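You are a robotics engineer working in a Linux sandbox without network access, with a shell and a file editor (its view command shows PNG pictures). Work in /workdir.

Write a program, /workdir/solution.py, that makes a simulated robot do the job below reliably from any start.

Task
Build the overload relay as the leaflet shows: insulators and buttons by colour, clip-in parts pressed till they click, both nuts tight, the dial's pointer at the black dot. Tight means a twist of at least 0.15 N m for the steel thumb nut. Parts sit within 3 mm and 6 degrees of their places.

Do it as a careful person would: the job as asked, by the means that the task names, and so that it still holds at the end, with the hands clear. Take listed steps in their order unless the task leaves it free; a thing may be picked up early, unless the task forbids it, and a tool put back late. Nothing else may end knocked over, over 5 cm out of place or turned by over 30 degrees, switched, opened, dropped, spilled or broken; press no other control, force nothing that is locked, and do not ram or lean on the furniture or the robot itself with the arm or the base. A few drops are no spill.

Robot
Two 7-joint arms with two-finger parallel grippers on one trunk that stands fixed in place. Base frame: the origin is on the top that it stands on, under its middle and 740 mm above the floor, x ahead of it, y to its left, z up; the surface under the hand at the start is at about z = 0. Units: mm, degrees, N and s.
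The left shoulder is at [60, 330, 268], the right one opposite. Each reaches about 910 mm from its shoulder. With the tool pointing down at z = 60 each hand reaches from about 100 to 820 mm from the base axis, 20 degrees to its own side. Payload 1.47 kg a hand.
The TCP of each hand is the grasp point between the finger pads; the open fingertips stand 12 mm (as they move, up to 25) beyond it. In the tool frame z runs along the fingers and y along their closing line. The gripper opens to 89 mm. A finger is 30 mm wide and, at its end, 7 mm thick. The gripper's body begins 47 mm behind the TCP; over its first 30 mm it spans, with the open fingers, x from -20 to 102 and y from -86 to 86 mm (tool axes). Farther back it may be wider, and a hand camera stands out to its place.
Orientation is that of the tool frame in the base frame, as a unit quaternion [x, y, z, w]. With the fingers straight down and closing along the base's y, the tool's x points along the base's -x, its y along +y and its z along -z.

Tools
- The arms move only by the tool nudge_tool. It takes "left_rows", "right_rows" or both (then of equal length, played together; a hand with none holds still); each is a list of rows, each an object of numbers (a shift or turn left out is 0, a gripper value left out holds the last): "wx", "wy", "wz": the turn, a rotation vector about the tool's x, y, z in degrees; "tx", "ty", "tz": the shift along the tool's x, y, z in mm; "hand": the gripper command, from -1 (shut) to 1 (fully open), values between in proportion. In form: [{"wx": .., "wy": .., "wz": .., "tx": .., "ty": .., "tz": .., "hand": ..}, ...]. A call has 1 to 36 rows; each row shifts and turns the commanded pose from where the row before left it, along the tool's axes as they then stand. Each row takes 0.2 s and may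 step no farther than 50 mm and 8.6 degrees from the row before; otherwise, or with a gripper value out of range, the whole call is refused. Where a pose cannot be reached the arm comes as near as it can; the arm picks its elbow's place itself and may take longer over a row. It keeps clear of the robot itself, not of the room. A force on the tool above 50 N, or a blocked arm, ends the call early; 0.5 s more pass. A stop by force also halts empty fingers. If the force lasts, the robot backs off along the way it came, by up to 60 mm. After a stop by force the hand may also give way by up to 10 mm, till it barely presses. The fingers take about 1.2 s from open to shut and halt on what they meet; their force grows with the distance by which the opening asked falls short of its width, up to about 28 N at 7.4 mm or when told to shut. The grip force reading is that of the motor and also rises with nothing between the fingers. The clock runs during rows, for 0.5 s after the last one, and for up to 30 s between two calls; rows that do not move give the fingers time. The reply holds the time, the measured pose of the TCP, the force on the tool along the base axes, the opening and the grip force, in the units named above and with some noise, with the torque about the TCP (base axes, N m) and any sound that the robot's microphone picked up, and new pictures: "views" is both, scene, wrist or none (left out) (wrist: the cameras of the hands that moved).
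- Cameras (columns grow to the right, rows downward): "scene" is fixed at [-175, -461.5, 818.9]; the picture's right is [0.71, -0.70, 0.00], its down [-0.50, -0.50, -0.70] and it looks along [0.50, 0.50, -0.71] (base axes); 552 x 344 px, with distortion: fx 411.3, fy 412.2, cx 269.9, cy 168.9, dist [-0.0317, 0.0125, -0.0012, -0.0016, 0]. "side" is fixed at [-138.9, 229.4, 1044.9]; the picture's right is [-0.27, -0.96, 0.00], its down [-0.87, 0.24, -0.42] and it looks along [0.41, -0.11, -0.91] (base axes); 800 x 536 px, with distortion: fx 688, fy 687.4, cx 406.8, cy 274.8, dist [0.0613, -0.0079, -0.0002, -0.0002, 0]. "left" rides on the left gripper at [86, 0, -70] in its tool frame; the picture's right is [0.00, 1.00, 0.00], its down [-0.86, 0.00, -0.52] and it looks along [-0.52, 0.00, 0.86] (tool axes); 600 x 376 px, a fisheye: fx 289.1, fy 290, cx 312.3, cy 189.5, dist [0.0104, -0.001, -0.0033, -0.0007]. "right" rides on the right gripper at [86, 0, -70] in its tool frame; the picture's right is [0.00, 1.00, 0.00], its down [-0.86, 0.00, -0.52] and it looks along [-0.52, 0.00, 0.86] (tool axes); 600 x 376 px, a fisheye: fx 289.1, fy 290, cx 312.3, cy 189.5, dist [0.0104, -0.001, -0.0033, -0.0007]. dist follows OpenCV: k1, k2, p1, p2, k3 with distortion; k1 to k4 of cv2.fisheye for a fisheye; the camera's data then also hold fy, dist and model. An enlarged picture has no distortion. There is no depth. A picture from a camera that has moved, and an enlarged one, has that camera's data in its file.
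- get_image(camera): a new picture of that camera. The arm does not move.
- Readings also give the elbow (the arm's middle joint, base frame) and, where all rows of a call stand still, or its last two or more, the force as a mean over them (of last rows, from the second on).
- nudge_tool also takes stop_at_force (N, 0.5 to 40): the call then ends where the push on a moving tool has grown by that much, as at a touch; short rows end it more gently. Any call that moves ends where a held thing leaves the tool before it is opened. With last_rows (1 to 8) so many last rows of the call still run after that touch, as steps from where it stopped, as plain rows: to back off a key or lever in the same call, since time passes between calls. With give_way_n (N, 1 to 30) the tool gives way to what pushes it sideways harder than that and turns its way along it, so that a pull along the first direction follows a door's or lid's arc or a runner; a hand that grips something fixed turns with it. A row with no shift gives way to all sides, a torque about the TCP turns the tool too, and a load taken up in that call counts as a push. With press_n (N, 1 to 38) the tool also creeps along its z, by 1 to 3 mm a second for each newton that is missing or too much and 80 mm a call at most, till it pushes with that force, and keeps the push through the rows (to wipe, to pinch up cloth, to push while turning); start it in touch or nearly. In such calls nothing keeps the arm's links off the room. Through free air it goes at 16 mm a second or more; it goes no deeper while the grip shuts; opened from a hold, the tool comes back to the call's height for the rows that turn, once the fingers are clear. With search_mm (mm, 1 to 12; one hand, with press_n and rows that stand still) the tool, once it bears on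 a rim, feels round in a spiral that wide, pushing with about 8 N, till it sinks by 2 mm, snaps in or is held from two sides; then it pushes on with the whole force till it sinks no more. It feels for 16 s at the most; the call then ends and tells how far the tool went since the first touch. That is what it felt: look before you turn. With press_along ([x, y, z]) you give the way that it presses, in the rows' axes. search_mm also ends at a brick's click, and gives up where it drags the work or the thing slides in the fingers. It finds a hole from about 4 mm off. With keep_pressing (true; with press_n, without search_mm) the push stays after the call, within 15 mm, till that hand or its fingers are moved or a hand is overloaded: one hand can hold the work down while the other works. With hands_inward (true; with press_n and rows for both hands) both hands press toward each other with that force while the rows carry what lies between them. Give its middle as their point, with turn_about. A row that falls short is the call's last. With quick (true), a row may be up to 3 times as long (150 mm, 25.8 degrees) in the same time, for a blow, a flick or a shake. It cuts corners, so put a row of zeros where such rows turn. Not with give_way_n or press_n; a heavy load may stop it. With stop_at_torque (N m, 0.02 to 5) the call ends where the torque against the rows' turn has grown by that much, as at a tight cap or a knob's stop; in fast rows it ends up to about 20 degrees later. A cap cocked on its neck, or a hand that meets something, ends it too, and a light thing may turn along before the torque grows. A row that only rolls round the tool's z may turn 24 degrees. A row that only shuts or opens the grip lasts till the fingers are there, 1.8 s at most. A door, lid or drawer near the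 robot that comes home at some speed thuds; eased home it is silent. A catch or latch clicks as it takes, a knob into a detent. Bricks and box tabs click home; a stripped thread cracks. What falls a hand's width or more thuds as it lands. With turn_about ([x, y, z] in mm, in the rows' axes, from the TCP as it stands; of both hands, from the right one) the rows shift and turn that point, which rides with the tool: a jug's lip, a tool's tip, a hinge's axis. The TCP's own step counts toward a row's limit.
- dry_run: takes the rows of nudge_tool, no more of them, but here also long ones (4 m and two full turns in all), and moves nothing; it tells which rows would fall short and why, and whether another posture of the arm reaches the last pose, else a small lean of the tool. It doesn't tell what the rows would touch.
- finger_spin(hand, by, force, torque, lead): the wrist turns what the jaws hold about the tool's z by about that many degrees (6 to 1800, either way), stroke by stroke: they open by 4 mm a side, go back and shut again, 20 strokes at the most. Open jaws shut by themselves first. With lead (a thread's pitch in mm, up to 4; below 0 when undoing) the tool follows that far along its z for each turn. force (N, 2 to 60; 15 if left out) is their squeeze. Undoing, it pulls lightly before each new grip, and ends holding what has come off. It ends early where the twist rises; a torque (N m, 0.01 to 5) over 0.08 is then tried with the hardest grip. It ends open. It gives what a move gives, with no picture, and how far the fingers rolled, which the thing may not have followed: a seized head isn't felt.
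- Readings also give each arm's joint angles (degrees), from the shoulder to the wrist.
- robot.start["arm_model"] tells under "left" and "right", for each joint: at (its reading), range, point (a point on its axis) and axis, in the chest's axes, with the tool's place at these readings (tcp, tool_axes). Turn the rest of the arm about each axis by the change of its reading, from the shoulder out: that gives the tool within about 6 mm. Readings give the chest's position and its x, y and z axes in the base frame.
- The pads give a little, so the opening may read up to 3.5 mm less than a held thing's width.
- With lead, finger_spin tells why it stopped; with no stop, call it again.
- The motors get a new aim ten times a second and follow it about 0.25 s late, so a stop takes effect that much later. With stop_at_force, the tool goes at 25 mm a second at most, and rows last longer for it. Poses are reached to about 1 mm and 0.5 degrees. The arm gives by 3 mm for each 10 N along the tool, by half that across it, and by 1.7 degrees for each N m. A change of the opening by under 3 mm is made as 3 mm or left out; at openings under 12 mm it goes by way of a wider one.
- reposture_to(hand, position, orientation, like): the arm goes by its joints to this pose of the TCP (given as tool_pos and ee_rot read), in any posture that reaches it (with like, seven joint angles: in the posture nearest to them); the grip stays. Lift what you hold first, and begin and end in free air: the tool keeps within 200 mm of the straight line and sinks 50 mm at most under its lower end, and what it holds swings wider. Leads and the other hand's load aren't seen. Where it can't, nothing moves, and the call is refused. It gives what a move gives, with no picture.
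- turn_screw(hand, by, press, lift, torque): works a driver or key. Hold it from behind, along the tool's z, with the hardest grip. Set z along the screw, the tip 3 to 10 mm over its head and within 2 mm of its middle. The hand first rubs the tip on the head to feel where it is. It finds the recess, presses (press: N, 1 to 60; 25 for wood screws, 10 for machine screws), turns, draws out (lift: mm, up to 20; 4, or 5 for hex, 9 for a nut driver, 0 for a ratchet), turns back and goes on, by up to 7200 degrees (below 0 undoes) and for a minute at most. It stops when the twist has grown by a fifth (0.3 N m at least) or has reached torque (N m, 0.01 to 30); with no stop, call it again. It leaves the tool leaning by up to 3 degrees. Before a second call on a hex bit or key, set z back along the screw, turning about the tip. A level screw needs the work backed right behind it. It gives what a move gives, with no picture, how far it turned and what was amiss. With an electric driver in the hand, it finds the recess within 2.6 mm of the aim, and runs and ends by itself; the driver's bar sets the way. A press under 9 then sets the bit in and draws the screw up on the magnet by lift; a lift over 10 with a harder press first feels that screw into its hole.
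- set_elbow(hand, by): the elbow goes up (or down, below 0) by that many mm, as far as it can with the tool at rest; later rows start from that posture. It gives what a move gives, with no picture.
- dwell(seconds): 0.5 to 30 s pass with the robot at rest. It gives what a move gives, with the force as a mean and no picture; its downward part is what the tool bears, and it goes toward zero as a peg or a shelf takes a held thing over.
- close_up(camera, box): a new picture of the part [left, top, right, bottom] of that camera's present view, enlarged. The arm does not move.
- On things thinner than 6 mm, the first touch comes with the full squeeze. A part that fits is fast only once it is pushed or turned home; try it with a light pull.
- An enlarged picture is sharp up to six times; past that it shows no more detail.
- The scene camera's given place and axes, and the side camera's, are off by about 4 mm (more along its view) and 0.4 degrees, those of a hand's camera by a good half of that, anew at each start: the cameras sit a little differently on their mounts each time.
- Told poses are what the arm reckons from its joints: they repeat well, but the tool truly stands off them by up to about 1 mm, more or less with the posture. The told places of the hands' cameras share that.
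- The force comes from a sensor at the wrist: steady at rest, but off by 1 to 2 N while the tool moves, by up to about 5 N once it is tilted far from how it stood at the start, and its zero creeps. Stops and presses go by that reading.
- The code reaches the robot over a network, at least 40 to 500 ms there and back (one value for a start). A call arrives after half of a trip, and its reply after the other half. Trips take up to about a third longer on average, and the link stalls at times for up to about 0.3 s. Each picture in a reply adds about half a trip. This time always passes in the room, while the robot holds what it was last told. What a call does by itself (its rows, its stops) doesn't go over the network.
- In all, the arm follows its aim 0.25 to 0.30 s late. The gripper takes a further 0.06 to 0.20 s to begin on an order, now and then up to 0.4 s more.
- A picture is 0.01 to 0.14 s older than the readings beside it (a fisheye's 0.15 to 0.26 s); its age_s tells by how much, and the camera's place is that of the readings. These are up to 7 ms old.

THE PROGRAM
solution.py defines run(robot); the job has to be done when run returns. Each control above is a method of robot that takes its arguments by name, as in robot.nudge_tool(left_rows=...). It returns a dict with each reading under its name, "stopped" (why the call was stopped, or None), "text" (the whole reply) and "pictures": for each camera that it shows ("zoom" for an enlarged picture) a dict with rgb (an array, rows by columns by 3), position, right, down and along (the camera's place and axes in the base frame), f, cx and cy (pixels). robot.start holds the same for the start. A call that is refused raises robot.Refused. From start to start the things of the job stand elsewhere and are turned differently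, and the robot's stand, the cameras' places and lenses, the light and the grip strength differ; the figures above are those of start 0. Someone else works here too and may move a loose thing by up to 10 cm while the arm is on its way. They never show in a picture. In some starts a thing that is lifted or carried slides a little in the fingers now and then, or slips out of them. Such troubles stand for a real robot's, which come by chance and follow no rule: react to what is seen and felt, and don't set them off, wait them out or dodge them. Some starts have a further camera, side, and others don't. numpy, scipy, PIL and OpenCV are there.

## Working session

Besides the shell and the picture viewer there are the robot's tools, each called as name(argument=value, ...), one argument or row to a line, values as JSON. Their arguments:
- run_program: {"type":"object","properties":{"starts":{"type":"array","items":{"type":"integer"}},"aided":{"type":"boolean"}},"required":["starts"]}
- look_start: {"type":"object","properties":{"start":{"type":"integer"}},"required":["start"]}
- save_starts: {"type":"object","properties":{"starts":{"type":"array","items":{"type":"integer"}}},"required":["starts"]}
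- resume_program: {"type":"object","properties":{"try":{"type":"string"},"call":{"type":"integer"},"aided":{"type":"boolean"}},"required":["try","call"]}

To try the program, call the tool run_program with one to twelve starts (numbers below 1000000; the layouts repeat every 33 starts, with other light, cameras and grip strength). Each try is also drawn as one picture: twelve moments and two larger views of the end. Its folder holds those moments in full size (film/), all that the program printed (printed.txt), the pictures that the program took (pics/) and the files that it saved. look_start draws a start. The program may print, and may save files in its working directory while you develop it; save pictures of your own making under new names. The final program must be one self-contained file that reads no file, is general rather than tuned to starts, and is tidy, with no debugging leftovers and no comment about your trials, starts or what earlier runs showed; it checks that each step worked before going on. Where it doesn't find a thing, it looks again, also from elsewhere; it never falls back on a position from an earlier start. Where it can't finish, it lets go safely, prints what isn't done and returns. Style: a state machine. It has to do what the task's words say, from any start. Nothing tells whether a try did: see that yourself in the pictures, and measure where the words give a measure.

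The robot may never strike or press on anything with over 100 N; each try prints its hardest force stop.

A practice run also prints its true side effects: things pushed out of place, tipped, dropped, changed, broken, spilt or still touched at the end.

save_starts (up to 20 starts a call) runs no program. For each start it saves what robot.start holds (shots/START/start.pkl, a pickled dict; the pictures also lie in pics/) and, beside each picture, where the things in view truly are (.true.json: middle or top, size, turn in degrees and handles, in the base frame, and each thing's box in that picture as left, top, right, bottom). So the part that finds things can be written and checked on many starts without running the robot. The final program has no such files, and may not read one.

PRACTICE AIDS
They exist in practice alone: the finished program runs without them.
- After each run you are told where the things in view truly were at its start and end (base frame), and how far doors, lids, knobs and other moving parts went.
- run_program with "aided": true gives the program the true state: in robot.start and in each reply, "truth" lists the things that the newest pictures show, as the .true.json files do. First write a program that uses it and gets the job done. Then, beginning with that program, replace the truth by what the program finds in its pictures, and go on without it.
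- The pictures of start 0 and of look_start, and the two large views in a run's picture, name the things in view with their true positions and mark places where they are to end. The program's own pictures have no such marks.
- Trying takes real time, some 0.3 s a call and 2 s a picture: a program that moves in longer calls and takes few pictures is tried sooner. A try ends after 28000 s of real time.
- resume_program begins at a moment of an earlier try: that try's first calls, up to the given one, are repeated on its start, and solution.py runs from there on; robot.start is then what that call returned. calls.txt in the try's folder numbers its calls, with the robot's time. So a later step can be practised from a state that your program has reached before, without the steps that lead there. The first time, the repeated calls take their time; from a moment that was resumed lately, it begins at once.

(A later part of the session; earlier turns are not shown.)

run_program(
  starts=[1],
  aided=true,
)

```text
start 1: the program ran to its end; ended at 202 s after 150 calls; force stops 0; side effects: ol heater1 is still touched; picture: runs/014_start1/film.png
truly, at the start (base frame, mm): red insulator middle [120.0, -226.0, 5.0], turned 72.0 degrees; yellow insulator middle [194.0, -323.0, 5.0], turned -121.0 degrees; blue insulator middle [121.0, -154.0, 5.0], turned -161.0 degrees; red phase barrier middle [379.0, 242.0, 18.0], turned -88.0 degrees; red phase barrier middle [380.0, 198.0, 18.0], turned -88.0 degrees; white trip bar middle [435.0, 89.0, -3.0], turned -56.0 degrees; grey relay cover middle [485.0, -419.0, 13.0], turned -115.0 degrees; bimetal heater middle [166.0, 66.0, 2.0], turned 113.0 degrees; copper pin middle [275.0, -225.0, 28.0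], turned -88.0 degrees; bimetal heater middle [410.0, -140.0, 2.0], turned -77.0 degrees; copper pin middle [277.0, -269.0, 28.0], turned -88.0 degrees; bimetal heater middle [121.0, -109.0, 2.0], turned -56.0 degrees; copper pin middle [278.0, -313.0, 28.0], turned -88.0 degrees; grey contact block middle [501.0, 297.0, 5.0], turned 28.0 degrees; steel thumb nut middle [191.0, -475.0, 0.0], turned -131.0 degrees; steel thumb nut middle [365.0, -354.0, 0.0], turned -53.0 degrees
truly, at the end (base frame, mm): red insulator middle [120.0, -226.0, 5.0], turned 72.0 degrees; yellow insulator middle [194.0, -323.0, 5.0], turned -121.0 degrees; blue insulator middle [121.0, -154.0, 5.0], turned -161.0 degrees; red phase barrier middle [302.0, -52.0, 25.0], turned 92.0 degrees; red phase barrier middle [303.0, -92.0, 25.0], turned 92.0 degrees; white trip bar middle [435.0, 89.0, -3.0], turned -56.0 degrees; grey relay cover middle [485.0, -419.0, 13.0], turned -115.0 degrees; bimetal heater middle [166.0, 66.0, 2.0], turned 113.0 degrees; copper pin middle [275.0, -225.0, 28.0], turned -88.0 degrees; bimetal heater middle [404.0, -141.0, 104.0], turned -76.0 degrees; copper pin middle [277.0, -269.0, 28.0], turned -88.0 degrees; bimetal heater middle [121.0, -109.0, 2.0], turned -56.0 degrees; copper pin middle [278.0, -313.0, 28.0], turned -88.0 degrees; grey contact block middle [501.0, 297.0, 5.0], turned 28.0 degrees; steel thumb nut middle [191.0, -475.0, 0.0], turned -131.0 degrees; steel thumb nut middle [365.0, -354.0, 0.0], turned -53.0 degrees
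).as_quat().tolist())
              ^^^^^^^^^^^^^^^^^^^^^^^^^^^^^^^^^^^^^^^^^^^^^^^^^^^^^^^^^^^^^^^^^^^^^^^
  File "solution.py", line 1034, in call
    raise Trouble(f"{control} was refused: {refusal}") from refusal
<run_path>.Trouble: reposture_to was refused: it found no way there; nothing moved
```

```bash
cd /workdir && ls && wc -l src/*.py dev/*.py && cat runs/014_start1/log.txt | tail -80
```

```text
__pycache__
dev
mk.sh
pics
resume.py
runs
shots
solution.py
src
start0
    85 src/s1_geom.py
   141 src/s2_shape.py
   103 src/s3_models.py
    89 src/s3_parts.py
   126 src/s4_vision.py
   136 src/s5_find.py
    84 src/s6_arm.py
   224 src/s7_plan.py
   173 src/s8_rig.py
   179 src/s9_sight.py
   130 src/sa_scout.py
   140 src/sb_carry.py
    67 src/sc_fit.py
    67 dev/base.py
    14 dev/e1.py
    26 dev/e2.py
    42 dev/e3.py
     7 dev/e4.py
    22 dev/e5.py
    41 dev/e6.py
    69 dev/harness.py
    11 dev/pic.py
    15 dev/recal.py
    13 dev/t1.py
    10 dev/t10.py
    32 dev/t11.py
    13 dev/t12.py
    15 dev/t13.py
    21 dev/t14.py
    25 dev/t15.py
    15 dev/t16.py
     7 dev/t17.py
    24 dev/t2.py
    27 dev/t3.py
    16 dev/t4.py
    42 dev/t5.py
    22 dev/t6.py
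    28 dev/t7.py
    14 dev/t8.py
    22 dev/t9.py
    14 dev/tools.py
    37 dev/tri.py
     8 dev/truth.py
    55 dev/vt.py
  2451 total
[92]     press 24 [ 1.1 -1.1  0.3] [ 0.1  0.1 -0.4] [-6. -7. 23.] gap 3.2  
[93]     open [ 1.  -1.1  0.2] [ 0.1  0.1 -0.4] [-0.  0.  0.] gap 12.7  
[96]   fixture left 0.74 [-1.06  1.12 -0.91] [-0.25  0.25 -0.07]
[97]   fixture right 0.85 [-0.67  0.16 -0.17] [-0.31 -0.29  0.08]
[99]   seated 0.99 [ 0.45 -0.56 -0.33] [-0.2 -0.2 -0.1]
[99] CHECKPOINT 1
[99] pick barrier right 3 17 [  59.   35.    0.   87.   -0.   59. -123.]
[105]   seen [0.92 1.   0.93 1.   1.  ] [0.14 0.17]
[108]   seen [0.92 1.   0.87 1.   1.  ] [0.2  0.16]
[110]   gap 3.2 3
[113]   in hand 1.0 [ 0.14 -0.91 -0.12] [-0.4 -0.1 -0.1]
[119]   fixture left 0.76 [-0.74  1.13 -0.95] [-0.23  0.16 -0.07]
[120]   fixture right 0.85 [-0.62 -0.35 -0.13] [-0.34 -0.15  0.07]
[122]   aim 1 [1.0] [ 1.11 -0.15 -2.98] [ 0.5 -0.8 -0. ]
[122]   aim 2 [1.0, 0.96] [ 0.19  0.02 -0.33] [ 0.5  0.  -0.5]
[123]     corrected [ 0.4  0.4 23.7] [ 0.1  0.1 -0.1] [ 0.  0. -0.] gap 2.9  
[124]     touch [-0.2 -0.   0.1] [ 0.1  0.1 -0.1] [ 0.  0. -0.] gap 2.9  
[125]     press 10 [ 0.5 -0.9 -0.2] [-0.5 -0.  -0.1] [-2. -1.  9.] gap 2.9  
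[126]     press 17 [ 0.6 -0.9 -0.3] [-0.5 -0.   0.1] [-5. -4. 17.] gap 2.9  
[127]     press 24 [ 0.6 -1.  -0.3] [-0.5  0.1  0.2] [-6. -6. 22.] gap 3.2  
[128]     open [ 0.6 -0.9 -0.3] [-0.5  0.1  0.2] [-0.  0. -0.] gap 12.7  
[131]   fixture left 0.74 [-0.82  1.11 -1.04] [-0.27  0.23 -0.08]
[132]   fixture right 0.86 [-0.91 -0.04 -0.27] [-0.33 -0.25  0.06]
[134]   seated 0.99 [ 0.14 -0.87 -0.22] [-0.3  0.3 -0.1]
[134] CHECKPOINT 2
[134] pick heater left 24 38 [  53.   30.    0.   99.   -6.   48. -109.]
[140]   seen [0.86 0.73 1.   1.   1.  ] [1.35 0.38]
[143]   seen [0.91 0.73 0.99 1.   1.  ] [0.65 0.35]
[145]   gap 23.9 24
[148]   in hand 0.97 [-0.63  0.78  0.99] [ 0.1  0.1 -0.4]
[149] Traceback (most recent call last):
  File "solution.py", line 1032, in call
    self.reading = getattr(self.robot, control)(**arguments)
                   ~~~~~~~~~~~~~~~~~~~~~~~~~~~~^^^^^^^^^^^^^
  File "solution.py", line 1731, in method
    r = getattr(self._robot, name)(**k)
           ~~~~~~~~~~~~^^
Refused: it found no way there; nothing moved

The above exception was the direct cause of the following exception:

Traceback (most recent call last):
  File "solution.py", line 1782, in run
    _run(rec)
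    ~~~~^^^^^
  File "solution.py", line 1695, in run
    if not C.hold.is_for_fitting: C.pass_over()
                                  ~~~~~~~~~~~^^
  File "solution.py", line 1569, in pass_over
    self.rig.travel(giver, giving)
    ~~~~~~~~~~~~~~~^^^^^^^^^^^^^^^
  File "solution.py", line 1090, in travel
    self.swing_open(hand, posture, opening)
    ~~~~~~~~~~~~~~~^^^^^^^^^^^^^^^^^^^^^^^^
  File "solution.py", line 1095, in swing_open
    self.swing(hand, posture)
    ~~~~~~~~~~^^^^^^^^^^^^^^^
  File "solution.py", line 1108, in swing
    if all(self.follow(hand, *leg) for leg in zip(way, way[1:])):
       ~~~^^^^^^^^^^^^^^^^^^^^^^^^^^^^^^^^^^^^^^^^^^^^^^^^^^^^^^
  File "solution.py", line 1108, in <genexpr>
    if all(self.follow(hand, *leg) for leg in zip(way, way[1:])):
           ~~~~~~~~~~~^^^^^^^^^^^^
  File "solution.py", line 1119, in follow
    return self.follow(hand, start, (start + end) / 2) and self.follow(hand, (start + end) / 2, end)
           ~~~~~~~~~~~^^^^^^^^^^^^^^^^^^^^^^^^^^^^^^^^
  File "solution.py", line 1120, in follow
    self.call("reposture_to", hand=hand, position=places[-1].tolist(), like=end.tolist(),
    ~~~~~~~~~^^^^^^^^^^^^^^^^^^^^^^^^^^^^^^^^^^^^^^^^^^^^^^^^^^^^^^^^^^^^^^^^^^^^^^^^^^^^
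  File "solution.py", line 1034, in call
    raise Trouble(f"{control} was refused: {refusal}") from refusal
<run_path>.Trouble: reposture_to was refused: it found no way there; nothing moved

[149] real 156 s, cpu 19 s, calls 149, pictures 57
```

```bash
cd /workdir && cat src/s1_geom.py src/s2_shape.py src/s3_models.py src/s3_parts.py
```

```text
"""Builds the overload relay of the leaflet with two arms.

The hand cameras are calibrated on the fixture, the parts are found by fitting their
shapes to the pictures, and a state machine takes each part from the table to its seat.
"""
import itertools

import cv2
import numpy as np
from scipy.optimize import least_squares
from scipy.spatial.transform import Rotation

HANDS = ("left", "right")
X, Y, Z = np.eye(3)


# ---------------------------------------------------------------------------------------
# Geometry. A pose is a 4 x 4 matrix; lengths are in mm and angles in degrees.
# ---------------------------------------------------------------------------------------

def unit(v):
    v = np.asarray(v, float)
    return v / np.maximum(np.linalg.norm(v, axis=-1, keepdims=True), 1e-12)


def dots(a, b):
    return np.einsum("...i,...i->...", a, b)


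def wrap(angle):
    return (angle + 180.0) % 360.0 - 180.0


def shift(x=0.0, y=0.0, z=0.0):
    pose = np.eye(4)
    pose[:3, 3] = x, y, z
    return pose


def turn(x=0.0, y=0.0, z=0.0):
    """The pose that turns by a rotation vector."""
    pose = np.eye(4)
    pose[:3, :3] = cv2.Rodrigues(np.radians([x, y, z]))[0]
    return pose


def step(six):
    return shift(*six[:3]) @ turn(*six[3:])


def inverse(pose):
    out = np.eye(4)
    out[:3, :3] = pose[:3, :3].T
    out[:3, 3] = -pose[:3, :3].T @ pose[:3, 3]
    return out


def apply(pose, points):
    return np.asarray(points, float) @ pose[:3, :3].T + pose[:3, 3]


def turn_of(pose):
    return Rotation.from_matrix(pose[:3, :3]).as_rotvec(degrees=True)


def apart(a, b):
    """The distance and the angle between two poses."""
    cosine = (np.sum(a[:3, :3] * b[:3, :3]) - 1) / 2
    return np.linalg.norm(a[:3, 3] - b[:3, 3]), np.degrees(np.arccos(np.clip(cosine, -1, 1)))


def between(a, b, share):
    pose = a @ turn(*(share * turn_of(inverse(a) @ b)))
    pose[:3, 3] = a[:3, 3] + share * (b[:3, 3] - a[:3, 3])
    return pose


def heading(v):
    return np.degrees(np.arctan2(v[1], v[0]))


def angle_between(a, b):
    return np.degrees(np.arccos(np.clip(unit(a) @ unit(b), -1, 1)))


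# ---------------------------------------------------------------------------------------
# Shapes: boxes and cylinders, with the edges that a camera sees of them
# ---------------------------------------------------------------------------------------

class Solid:
    """A box or an upright cylinder with rounded edges. Of no height, it is a mark on a face."""

    def __init__(self, is_round, size, heights, at, colour, rounding, edges):
        self.is_round, self.colour, self.rounding, self.edges = is_round, colour, rounding, edges
        self.centre = np.array([*at, np.mean(heights)], float)
        self.half = np.array([*size, heights[1] - heights[0]], float) / 2
        self.is_mark = self.half[2] == 0

    def edge_samples(self, spacing):
        """Rows of point, tangent and the two normals that meet there, on the unrounded core."""
        half = np.maximum(self.half - self.rounding, 0)
        ends = (1,) if self.is_mark else (1, -1)
        rows = []

        def along(length):
            count = max(2, int(round(2 * length / spacing)))
            return (np.arange(count) + 0.5) / count * 2 * length - length

        if self.is_round:
            count = max(10, int(2 * np.pi * half[0] / spacing))
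            for end, angle in itertools.product(ends, (np.arange(count) + 0.5) * 2 * np.pi / count):
                out = np.array([np.cos(angle), np.sin(angle), 0])
                if ("t" if end > 0 else "b") in self.edges:
                    rows.append((out * half[0] + end * half[2] * Z, np.cross(Z, out), end * Z, out))
            if "s" in self.edges and not self.is_mark:
                rows += [(z * Z, side * Z, 0 * Z, 0 * Z) for z in along(half[2]) for side in (1, -1)]
        else:
            for end, side, (a, b) in itertools.product(ends, (1, -1), ((X, Y), (Y, X))):
                if ("t" if end > 0 else "b") in self.edges:
                    rows += [(s * a + half * (side * b + end * Z), a, end * Z, side * b) for s in along(half @ a)]
            if "s" in self.edges and not self.is_mark:
                for i, j in itertools.product((1, -1), (1, -1)):
                    rows += [(half * (i, j, 0) + z * Z, Z, i * X, j * Y) for z in along(half[2])]
        rows = np.array(rows, float).reshape(-1, 4, 3)
        rows[:, 0] += self.centre
        return rows

    def entry(self, eye, rays, shrink=0.0):
        """Where each ray from the eye enters the solid, in lengths of the ray; inf if it misses."""
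        start, half = eye - self.centre, np.maximum(self.half - shrink, 0.01)
        rays = np.where(np.abs(rays) < 1e-9, 1e-9, rays)
        low, high = (-half - start) / rays, (half - start) / rays
        near, far = np.minimum(low, high), np.maximum(low, high)
        if self.is_round:
            a = rays[:, 0] ** 2 + rays[:, 1] ** 2
            b = rays[:, :2] @ start[:2]
            square = b * b - a * (start[:2] @ start[:2] - half[0] ** 2)
            root = np.sqrt(np.maximum(square, 0))
            near, far = np.maximum((-b - root) / a, near[:, 2]), np.minimum((-b + root) / a, far[:, 2])
        else:
            near, far = near.max(1), far.min(1)
        return np.where((near < far) & (far > 0), near, np.inf)

    def distance(self, points):
        """How far points lie outside the solid (below 0: inside)."""
        q = np.abs(points - self.centre)
        if self.is_round:
            q = np.stack([np.hypot(q[..., 0], q[..., 1]), q[..., 2]], -1) - self.half[1:]
        else:
            q = q - self.half
        return np.linalg.norm(np.maximum(q, 0), axis=-1) + np.minimum(q.max(-1), 0)


def box(width, depth, z0, z1, colour=None, at=(0, 0), rounding=0.0, edges="tbs"):
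    """edges tells which are looked for in pictures: those of the top, the bottom, the sides."""
    return Solid(False, (width, depth), (z0, z1), at, colour, rounding, edges)


def cylinder(diameter, z0, z1, colour=None, at=(0, 0), rounding=0.0, edges="tbs"):
    return Solid(True, (diameter, diameter), (z0, z1), at, colour, rounding, edges)


class Shape:
    """Solids joined to one thing; leeway is how much more room than its size it is given."""

    def __init__(self, solids, spacing=2.0, leeway=0.0):
        self.solids, self.leeway = solids, leeway
        self.bodies = [s for s in solids if not s.is_mark]
        samples = [s.edge_samples(spacing) for s in solids]
        self.owner = np.concatenate([np.full(len(rows), k) for k, rows in enumerate(samples)]).astype(int)
        self.point, self.tangent, self.first, self.second = np.concatenate(samples).transpose(1, 0, 2)
        self.is_flank = ~self.first.any(1)
        self.is_mark = np.array([s.is_mark for s in solids])[self.owner]
        self.radius = np.where(self.is_flank, np.array([s.half[0] for s in solids])[self.owner],
                               np.array([s.rounding for s in solids])[self.owner])
        self.low = np.min([s.centre - s.half for s in solids], 0)
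        self.high = np.max([s.centre + s.half for s in solids], 0)
        self.corners = np.array(list(itertools.product(*zip(self.low, self.high))))
        self.centre = (self.low + self.high) / 2
        self.reach = np.linalg.norm(self.high - self.low) / 2

    def outline(self, eye):
        """The edge points that face an eye, and their numbers."""
        sight = unit(self.point - eye)
        facing = -np.stack([dots(self.first, sight), dots(self.second, sight)])
        across = unit(np.cross(self.tangent, sight))
        middle = unit(self.first + self.second)
        across[dots(across, middle) < 0] *= -1
        rim = (facing.max(0) > 0) & (facing.min(0) < 0.02)
        crease = (facing.min(0) > 0.15) & (self.radius < 0.45)
        keep = np.where(self.is_mark, facing[0] > 0.2, rim | crease | self.is_flank)
        keep &= np.abs(dots(self.tangent, sight)) < 0.95
        points = self.point + self.radius[:, None] * np.where(crease[:, None], middle, across)
        return points[keep], np.flatnonzero(keep)

    def hides(self, eye, points, grow=0.0):
        rays = points - eye
        hidden = np.zeros(len(points), bool)
        for solid in self.bodies:
            hidden |= solid.entry(eye, rays, 0.1 + 0.45 * solid.rounding - grow) < 1
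        return hidden

    def first_hit(self, eye, points):
        """The number of the solid that an eye sees toward each point; -1 where it sees none."""
        rays = points - eye
        depths = np.array([s.entry(eye, rays, 0.15 * s.rounding) for s in self.solids])
        return np.where(np.isfinite(depths.min(0)), depths.argmin(0), -1)

    def distance(self, points):
        return np.min([s.distance(points) for s in self.bodies], 0)

    def lowest(self, pose):
        """The height of its lowest point."""
        up = pose[2, :3]
        depths = [s.half[0] * np.hypot(*up[:2]) + s.half[2] * abs(up[2]) if s.is_round else s.half @ np.abs(up)
                  for s in self.bodies]
        return pose[2, 3] + min(s.centre @ up - depth for s, depth in zip(self.bodies, depths))

    def balls(self):
        """Rows of centre and radius that roughly fill its bounding box."""
        radius = max(5.0, np.min(self.high - self.low) / 2)
        inner = np.maximum((self.high - self.low) / 2 - 0.7 * radius, 0)
        axes = [np.linspace(-h, h, int(1.5 * h / radius) + 2) for h in inner]
        return np.array([(*(self.centre + p), radius) for p in itertools.product(*axes)])


# ---------------------------------------------------------------------------------------
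# The bench and the parts. The bench frame lies on the table under the fixture's middle,
# x to the right, y toward the wall. A part's frame lies under its middle, as it is built in.
# ---------------------------------------------------------------------------------------

SIDES = (-1, 1)
POLES = (-40.0, 0.0, 40.0)
PHASES = ("red", "yellow", "blue")
STEMS = (-26.0, -3.0, 24.0)
STEM_COLOURS = ("red", "blue", "brass")
STUDS = (-55.0, 55.0)
PIN_ROW, HEATER_ROW, STUD_ROW = -43.0, -6.5, 34.0
FLOOR = 15.0
TABLE_LOW, TABLE_HIGH = np.array([-615, -385]), np.array([615, 425])


def plate(width, depth, height):
    corners = [(i * (width / 2 - 7), j * (depth / 2 - 7)) for i in SIDES for j in SIDES]
    return ([box(width, depth, 0, height, "cream", rounding=1.0)]
            + [cylinder(7.5, height + 0.2, height + 0.2, "grey", at) for at in corners])


FIXTURE = Shape(
    plate(184, 156, 10)
    + [box(145, 121, 10, 15, "cream", edges=""), box(132, 108, 10, 15.2, "black", edges=""),
       box(132.1, 84.2, 10, 36.1, "black", (0, 12), 0.8, "t"),
       box(126.1, 41.1, 36, 36, "black", (0, HEATER_ROW)), box(126.1, 34, 36, 36, "black", (0, STUD_ROW))]
    + [cylinder(15.9, 15, 27.4, "black", (u, PIN_ROW), 0.8, "ts") for u in POLES]
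    + [box(8.15, 18.15, 15.4, 15.4, colour, (u + 14, PIN_ROW)) for u, colour in zip(POLES, PHASES)]
    + [cylinder(11.3, 15, 62, "black", (u, STUD_ROW), 0.5, "ts") for u in STUDS]
    + [cylinder(6.05, 62, 74.7, "grey", (u, STUD_ROW), 1.0, "ts") for u in STUDS], 3.0)
PIN_STAND = Shape(plate(136, 76, 8)
                  + [cylinder(16, 8, 20, "cream", (u, 20), 0.5, "ts") for u in (-44, 0, 44)]
                  + [cylinder(7, 8, 18, "cream", (u, -20), 0.5, "ts") for u in (-44, 0, 44)], 3.0)
BARRIER_STAND = Shape(plate(96, 68, 8) + [box(11, 34, 8, 18, "cream", (u, 0), edges="") for u in (-22, 22)], 3.0)
PIN_STAND_AT, BARRIER_STAND_AT = shift(195, -58), shift(-290, 82)
LEAFLET = Shape([box(420, 300, -3, 0, "white", (0, 150), edges="")], leeway=8)
LEAFLET_LEAN = shift(z=2) @ turn(x=60)
LEAFLET_FACES = (LEAFLET_LEAN, LEAFLET_LEAN @ shift(y=300) @ turn(x=-142), shift(z=3))
ARM_PLATE = Shape([box(170, 132, -10, 0, "black", (-5, 0))], 3.0)
ARM_FOOT = Shape([cylinder(128, 0, 12, edges=""), cylinder(94, 0, 150, edges=""), box(44, 56, 10, 60, at=(-68, 0), edges="")])
MAST_FOOT = Shape([cylinder(110, -10, 36, edges=""), cylinder(84, 0, 105, edges=""),
                   box(184, 58, 100, 120, at=(-21, 0), edges="")], leeway=4)
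MAST = Shape([cylinder(42, 0, 900, edges="")], leeway=8)
MAST_AT = shift(1, 0, 110) @ turn(y=-14.5)

BARRIER = Shape([box(3, 40, 0, 34, "rust", rounding=0.6)], 1.5)
HEATER = Shape([box(24, 20.1, 0, 10, "white", rounding=1.0), box(6.2, 16.2, 10, 35, "copper", rounding=0.5, edges="t"),
                box(1.6, 12, 35, 42.5, "steel", edges="s"), box(1.5, 9, 42.5, 44, "steel", edges="t")]
               + [box(6.7, 16.8, z - 0.9, z + 0.9, "copper", rounding=0.3) for z in 12.7 + 3.215 * np.arange(7)]
               + [cylinder(4.8, 10.1, 10.1, "steel", (8 * i, 0)) for i in SIDES], 1.5)
TRIP_BAR = Shape([box(104, 20, 0, 8, "white")] + [box(4, 13.2, 8, 8, "black", (u, 0)) for u in POLES])
BLOCK = Shape([box(72, 24, 0, 36, "grey", rounding=1.0), box(4.1, 7.8, 0.2, 8, "grey", (38.05, 0), 0.3)]
              + [cylinder(9, 36, 44, colour, (u, 0), 0.2, "ts") for u, colour in zip(STEMS, STEM_COLOURS)]
              + [cylinder(5.45, 44, 59, colour, (u, 0), 1.5, "ts") for u, colour in zip(STEMS, STEM_COLOURS)]
              + [box(7.95, 24.4, 25, 32.9, "brass", (u, 0)) for u in (-27, -9, 9, 27)])
PIN = Shape([cylinder(8, 0, 14, "copper", rounding=1.5, edges="bs"), cylinder(13, 14, 20, "copper", rounding=0.2),
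             cylinder(8, 20, 53.7, "copper", rounding=1.5, edges="ts")], 1.0)
COVER = Shape([box(132, 84, 0, 29, "grey", edges="tb"), box(78, 26, 29, 39, "grey", (3, -15), 1.0, "ts"),
               box(71.3, 20, 39.2, 39.2, "white", (3, -15)), cylinder(4.4, 29.1, 29.1, "black", (24, 37.5))]
              + [cylinder(7.2, 29, 29, "black", (u, 22)) for u in STUDS]
              + [cylinder(9, 29, 29, "black", (u, 22)) for u in STEMS])
NUT = Shape([cylinder(21.3, 2.7, 12, "steel"), cylinder(12, 0, 2.7, "steel", edges=""), cylinder(6.6, 11.3, 11.3),
             cylinder(21, 12.01, 12.01, "grey", edges=""), cylinder(6.6, 12.04, 12.04, "black", edges="")], 1.0)
INSULATORS = {colour: Shape([cylinder(12.75, 0, 24, colour, rounding=0.4), cylinder(8.5, 23.1, 23.1),
                             cylinder(8.5, 24.01, 24.01, "black", edges="")], 1.0) for colour in PHASES}
BUTTONS = {colour: Shape([cylinder(14.9, 0, 8, colour, edges="bs"), cylinder(14.4, 8, 11.7, colour, edges="ts"),
                          cylinder(12.6, 11.7, 13, colour, edges="t")], 1.0) for colour in STEM_COLOURS[:2]}
DIAL = Shape([cylinder(22.9, 0, 9, "white", edges="bs"), cylinder(22.4, 9, 11, "white", edges="t"),
              cylinder(20.4, 11, 12, "white", edges="t"), box(2, 9.2, 12.2, 12.2, "black", (0, 5.6))], 1.0)


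def fingertip(gap):
    """How far the fingertips stand beyond the TCP at an opening."""
    return np.sqrt(53 ** 2 - (gap / 2 - 9.5) ** 2) - 28


def hand_shape(gap):
    """What of a hand can hide something from a camera, in the tool frame."""
    tip = fingertip(gap)
    solids = [box(60, 104, -150, -47, at=(5, 0), edges=""), box(164, 34, -121, -82, at=(24, 0), edges="")]
    for side in SIDES:
        solids += [box(32, 6.5, tip - 42, tip, at=(0, side * (gap / 2 + 3.25)), edges=""),
                   box(24, 12.5, tip - 42, tip - 10, at=(0, side * (gap / 2 + 6.25)), edges=""),
                   box(32, 20, tip - 80, tip - 39, at=(0, side * (gap / 2 + 10)), edges=""),
                   box(22, 52, tip - 90, tip - 48, at=(0, side * (gap / 2 + 26)), edges="")]
    return Shape(solids, leeway=0.8)


def hand_balls(gap):
    """Rows of centre and radius that fill the hand, in the tool frame."""
    tip, half = fingertip(gap), gap / 2
    finger = ([(x, half + 3, tip - z, 3) for x in np.linspace(-13, 13, 7) for z in (3, 8)]
              + [(x, half + 6.3, tip - z, 6.3) for x in (-10, 0, 10) for z in (15, 22, 29, 36)]
              + [(x, half + 10.5, tip - 46, 8) for x in (-8, 8)]
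              + [(0, half + 25, tip - 60, 11), (0, half + 38, tip - 75, 15)])
    body = ([(x, y, -60, 13) for x in (-11, 5, 21) for y in np.linspace(-39, 39, 5)]
            + [(3, y, -85, 31) for y in (-23, 0, 23)] + [(1, y, -120, 38) for y in (-14, 14)]
            + [(-45, y, z, 16) for y in (-8, 8) for z in (-93, -110)]
            + [(92, 0, -82, 19), (72, 0, -100, 10), (55, 0, -112, 10)])
    return np.concatenate([finger, np.array(finger) * (1, -1, 1, 1), body])


# ---------------------------------------------------------------------------------------
# The kinds of parts: how they lie, how they are taken and where they go
# ---------------------------------------------------------------------------------------

UPRIGHT = np.eye(4)
POINTING_DOWN = turn(y=180)


def spun(attitude, period, pitch=12):
    return [turn(z=angle) @ attitude for angle in np.arange(0, period, pitch)]


ONE_WAY, TWO_WAYS, ROUND = [UPRIGHT], spun(UPRIGHT, 360, 180), spun(UPRIGHT, 360, 15)


class Hold:
    """A way to take a part. tool is the tool's pose in the part's frame."""

    def __init__(self, pointing, closing, width, tips, cost=0.0):
        self.width, self.cost = width, cost
        self.is_for_fitting = pointing @ Z < -0.99 and cost < 3
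        pose = shift(*tips)
        pose[:3, :3] = np.array([np.cross(closing, pointing), closing, pointing]).T
        self.tool = pose @ shift(z=-fingertip(width))


class Kind:
    """attitudes: groups of the ways it rests; symmetries: the moves that leave it as it is."""

    def __init__(self, name, shape, tint, attitudes, symmetries, holds):
        self.name, self.shape, self.tint = name, shape, tint
        self.attitudes, self.symmetries, self.holds = attitudes, symmetries, holds


class Thing:
    """A part at a pose; merit tells how well a picture bore that out."""

    def __init__(self, kind, pose, merit=1.0):
        self.kind, self.name, self.shape, self.pose, self.merit = kind, kind.name, kind.shape, pose, merit
        self.is_fitted = False

    @property
    def centre(self):
        return apply(self.pose, self.shape.centre)

    @property
    def weight(self):
        return (self.merit - 0.3) * self.shape.reach ** 0.3


KINDS = {kind.name: kind for kind in [
    Kind("barrier", BARRIER, "rust", [spun(UPRIGHT, 180), spun(turn(y=90), 180)], TWO_WAYS,
         [Hold(-Z, X, 3, (0, 0, 23)), Hold(X, Y, 40, (0.8, 0, 4))]),
    Kind("heater", HEATER, "copper", [spun(UPRIGHT, 180), spun(turn(x=95), 360)], TWO_WAYS,
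         [Hold(-Z, X, 6.7, (0, 0, 23)), Hold(-Y, X, 24, (0, -5, 2))]),
    Kind("trip bar", TRIP_BAR, "white", [spun(UPRIGHT, 180, 6)], TWO_WAYS,
         [Hold(-Z, Y, 20, (0, 0, 1.5))]),
    Kind("contact block", BLOCK, "red", [spun(attitude, 360, 8) for attitude in (UPRIGHT, turn(x=90), turn(x=-90))], ONE_WAY,
         [Hold(-Z, Y, 24, (0, 0, 23)), Hold(-Y, X, 72, (0, -8, 26)), Hold(Y, X, 72, (0, 8, 26))]),
    Kind("copper pin", PIN, "copper", [ONE_WAY, spun(turn(x=93), 360)], ROUND,
         [Hold(-Z, X, 8, (0, 0, 23)), Hold(-Y, X, 13, (0, -3, 6))]),
    *[Kind(f"{colour} insulator", shape, colour, [ONE_WAY, spun(turn(x=90), 180, 15)],
           ROUND + spun(shift(z=24) @ turn(y=180), 360, 15),
           [Hold(-Z, X, 12.8, (0, 0, 13)), Hold(-Y, X, 12.8, (0, -5, -5))]) for colour, shape in INSULATORS.items()],
    Kind("cover", COVER, "grey", [spun(UPRIGHT, 360, 6)], ONE_WAY, [Hold(-Z, Y, 26, (0, -15, 30.5))]),
    Kind("thumb nut", NUT, "grey", [ONE_WAY], ROUND, [Hold(-Z, X, 21.3, (0, 0, 3))]),
    *[Kind(f"{colour} button", shape, colour, [ONE_WAY], ROUND, [Hold(-Z, X, 14.9, (0, 0, 2))])
      for colour, shape in BUTTONS.items()],
    Kind("dial", DIAL, "white", [spun(UPRIGHT, 360, 15)], ONE_WAY,
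         [Hold(-Z, way[:3, 1], 22.9, (0, 0, 2)) for way in spun(UPRIGHT, 180, 15)])]}


class Job:
    """A part to be fitted: its seat in the bench frame, and how far over it the part meets its guides."""

    def __init__(self, name, u, v, z, entry, fastening):
        self.kind, self.seat, self.entry, self.fastening = KINDS[name], shift(u, v, z), entry, fastening


JOBS = ([Job("barrier", u, HEATER_ROW, FLOOR, 21, "clip") for u in (-20, 20)]
        + [Job("heater", u, HEATER_ROW, FLOOR, 7, "clip") for u in POLES]
        + [Job("trip bar", 0, HEATER_ROW, 50, 9, "lay"), Job("contact block", 0, STUD_ROW, FLOOR, 9, "clip")]
        + [Job("copper pin", u, PIN_ROW, FLOOR, 12, "clip") for u in POLES]
        + [Job(f"{colour} insulator", u, PIN_ROW, 35, 34, "lay") for u, colour in zip(POLES, PHASES)]
        + [Job("cover", 0, 12, 36, 14, "lay")]
        + [Job("thumb nut", u, STUD_ROW, 65, 10, "screw") for u in STUDS]
        + [Job(name, u, STUD_ROW, 66, 8, "clip") for name, u in zip(("red button", "blue button", "dial"), STEMS)])
```

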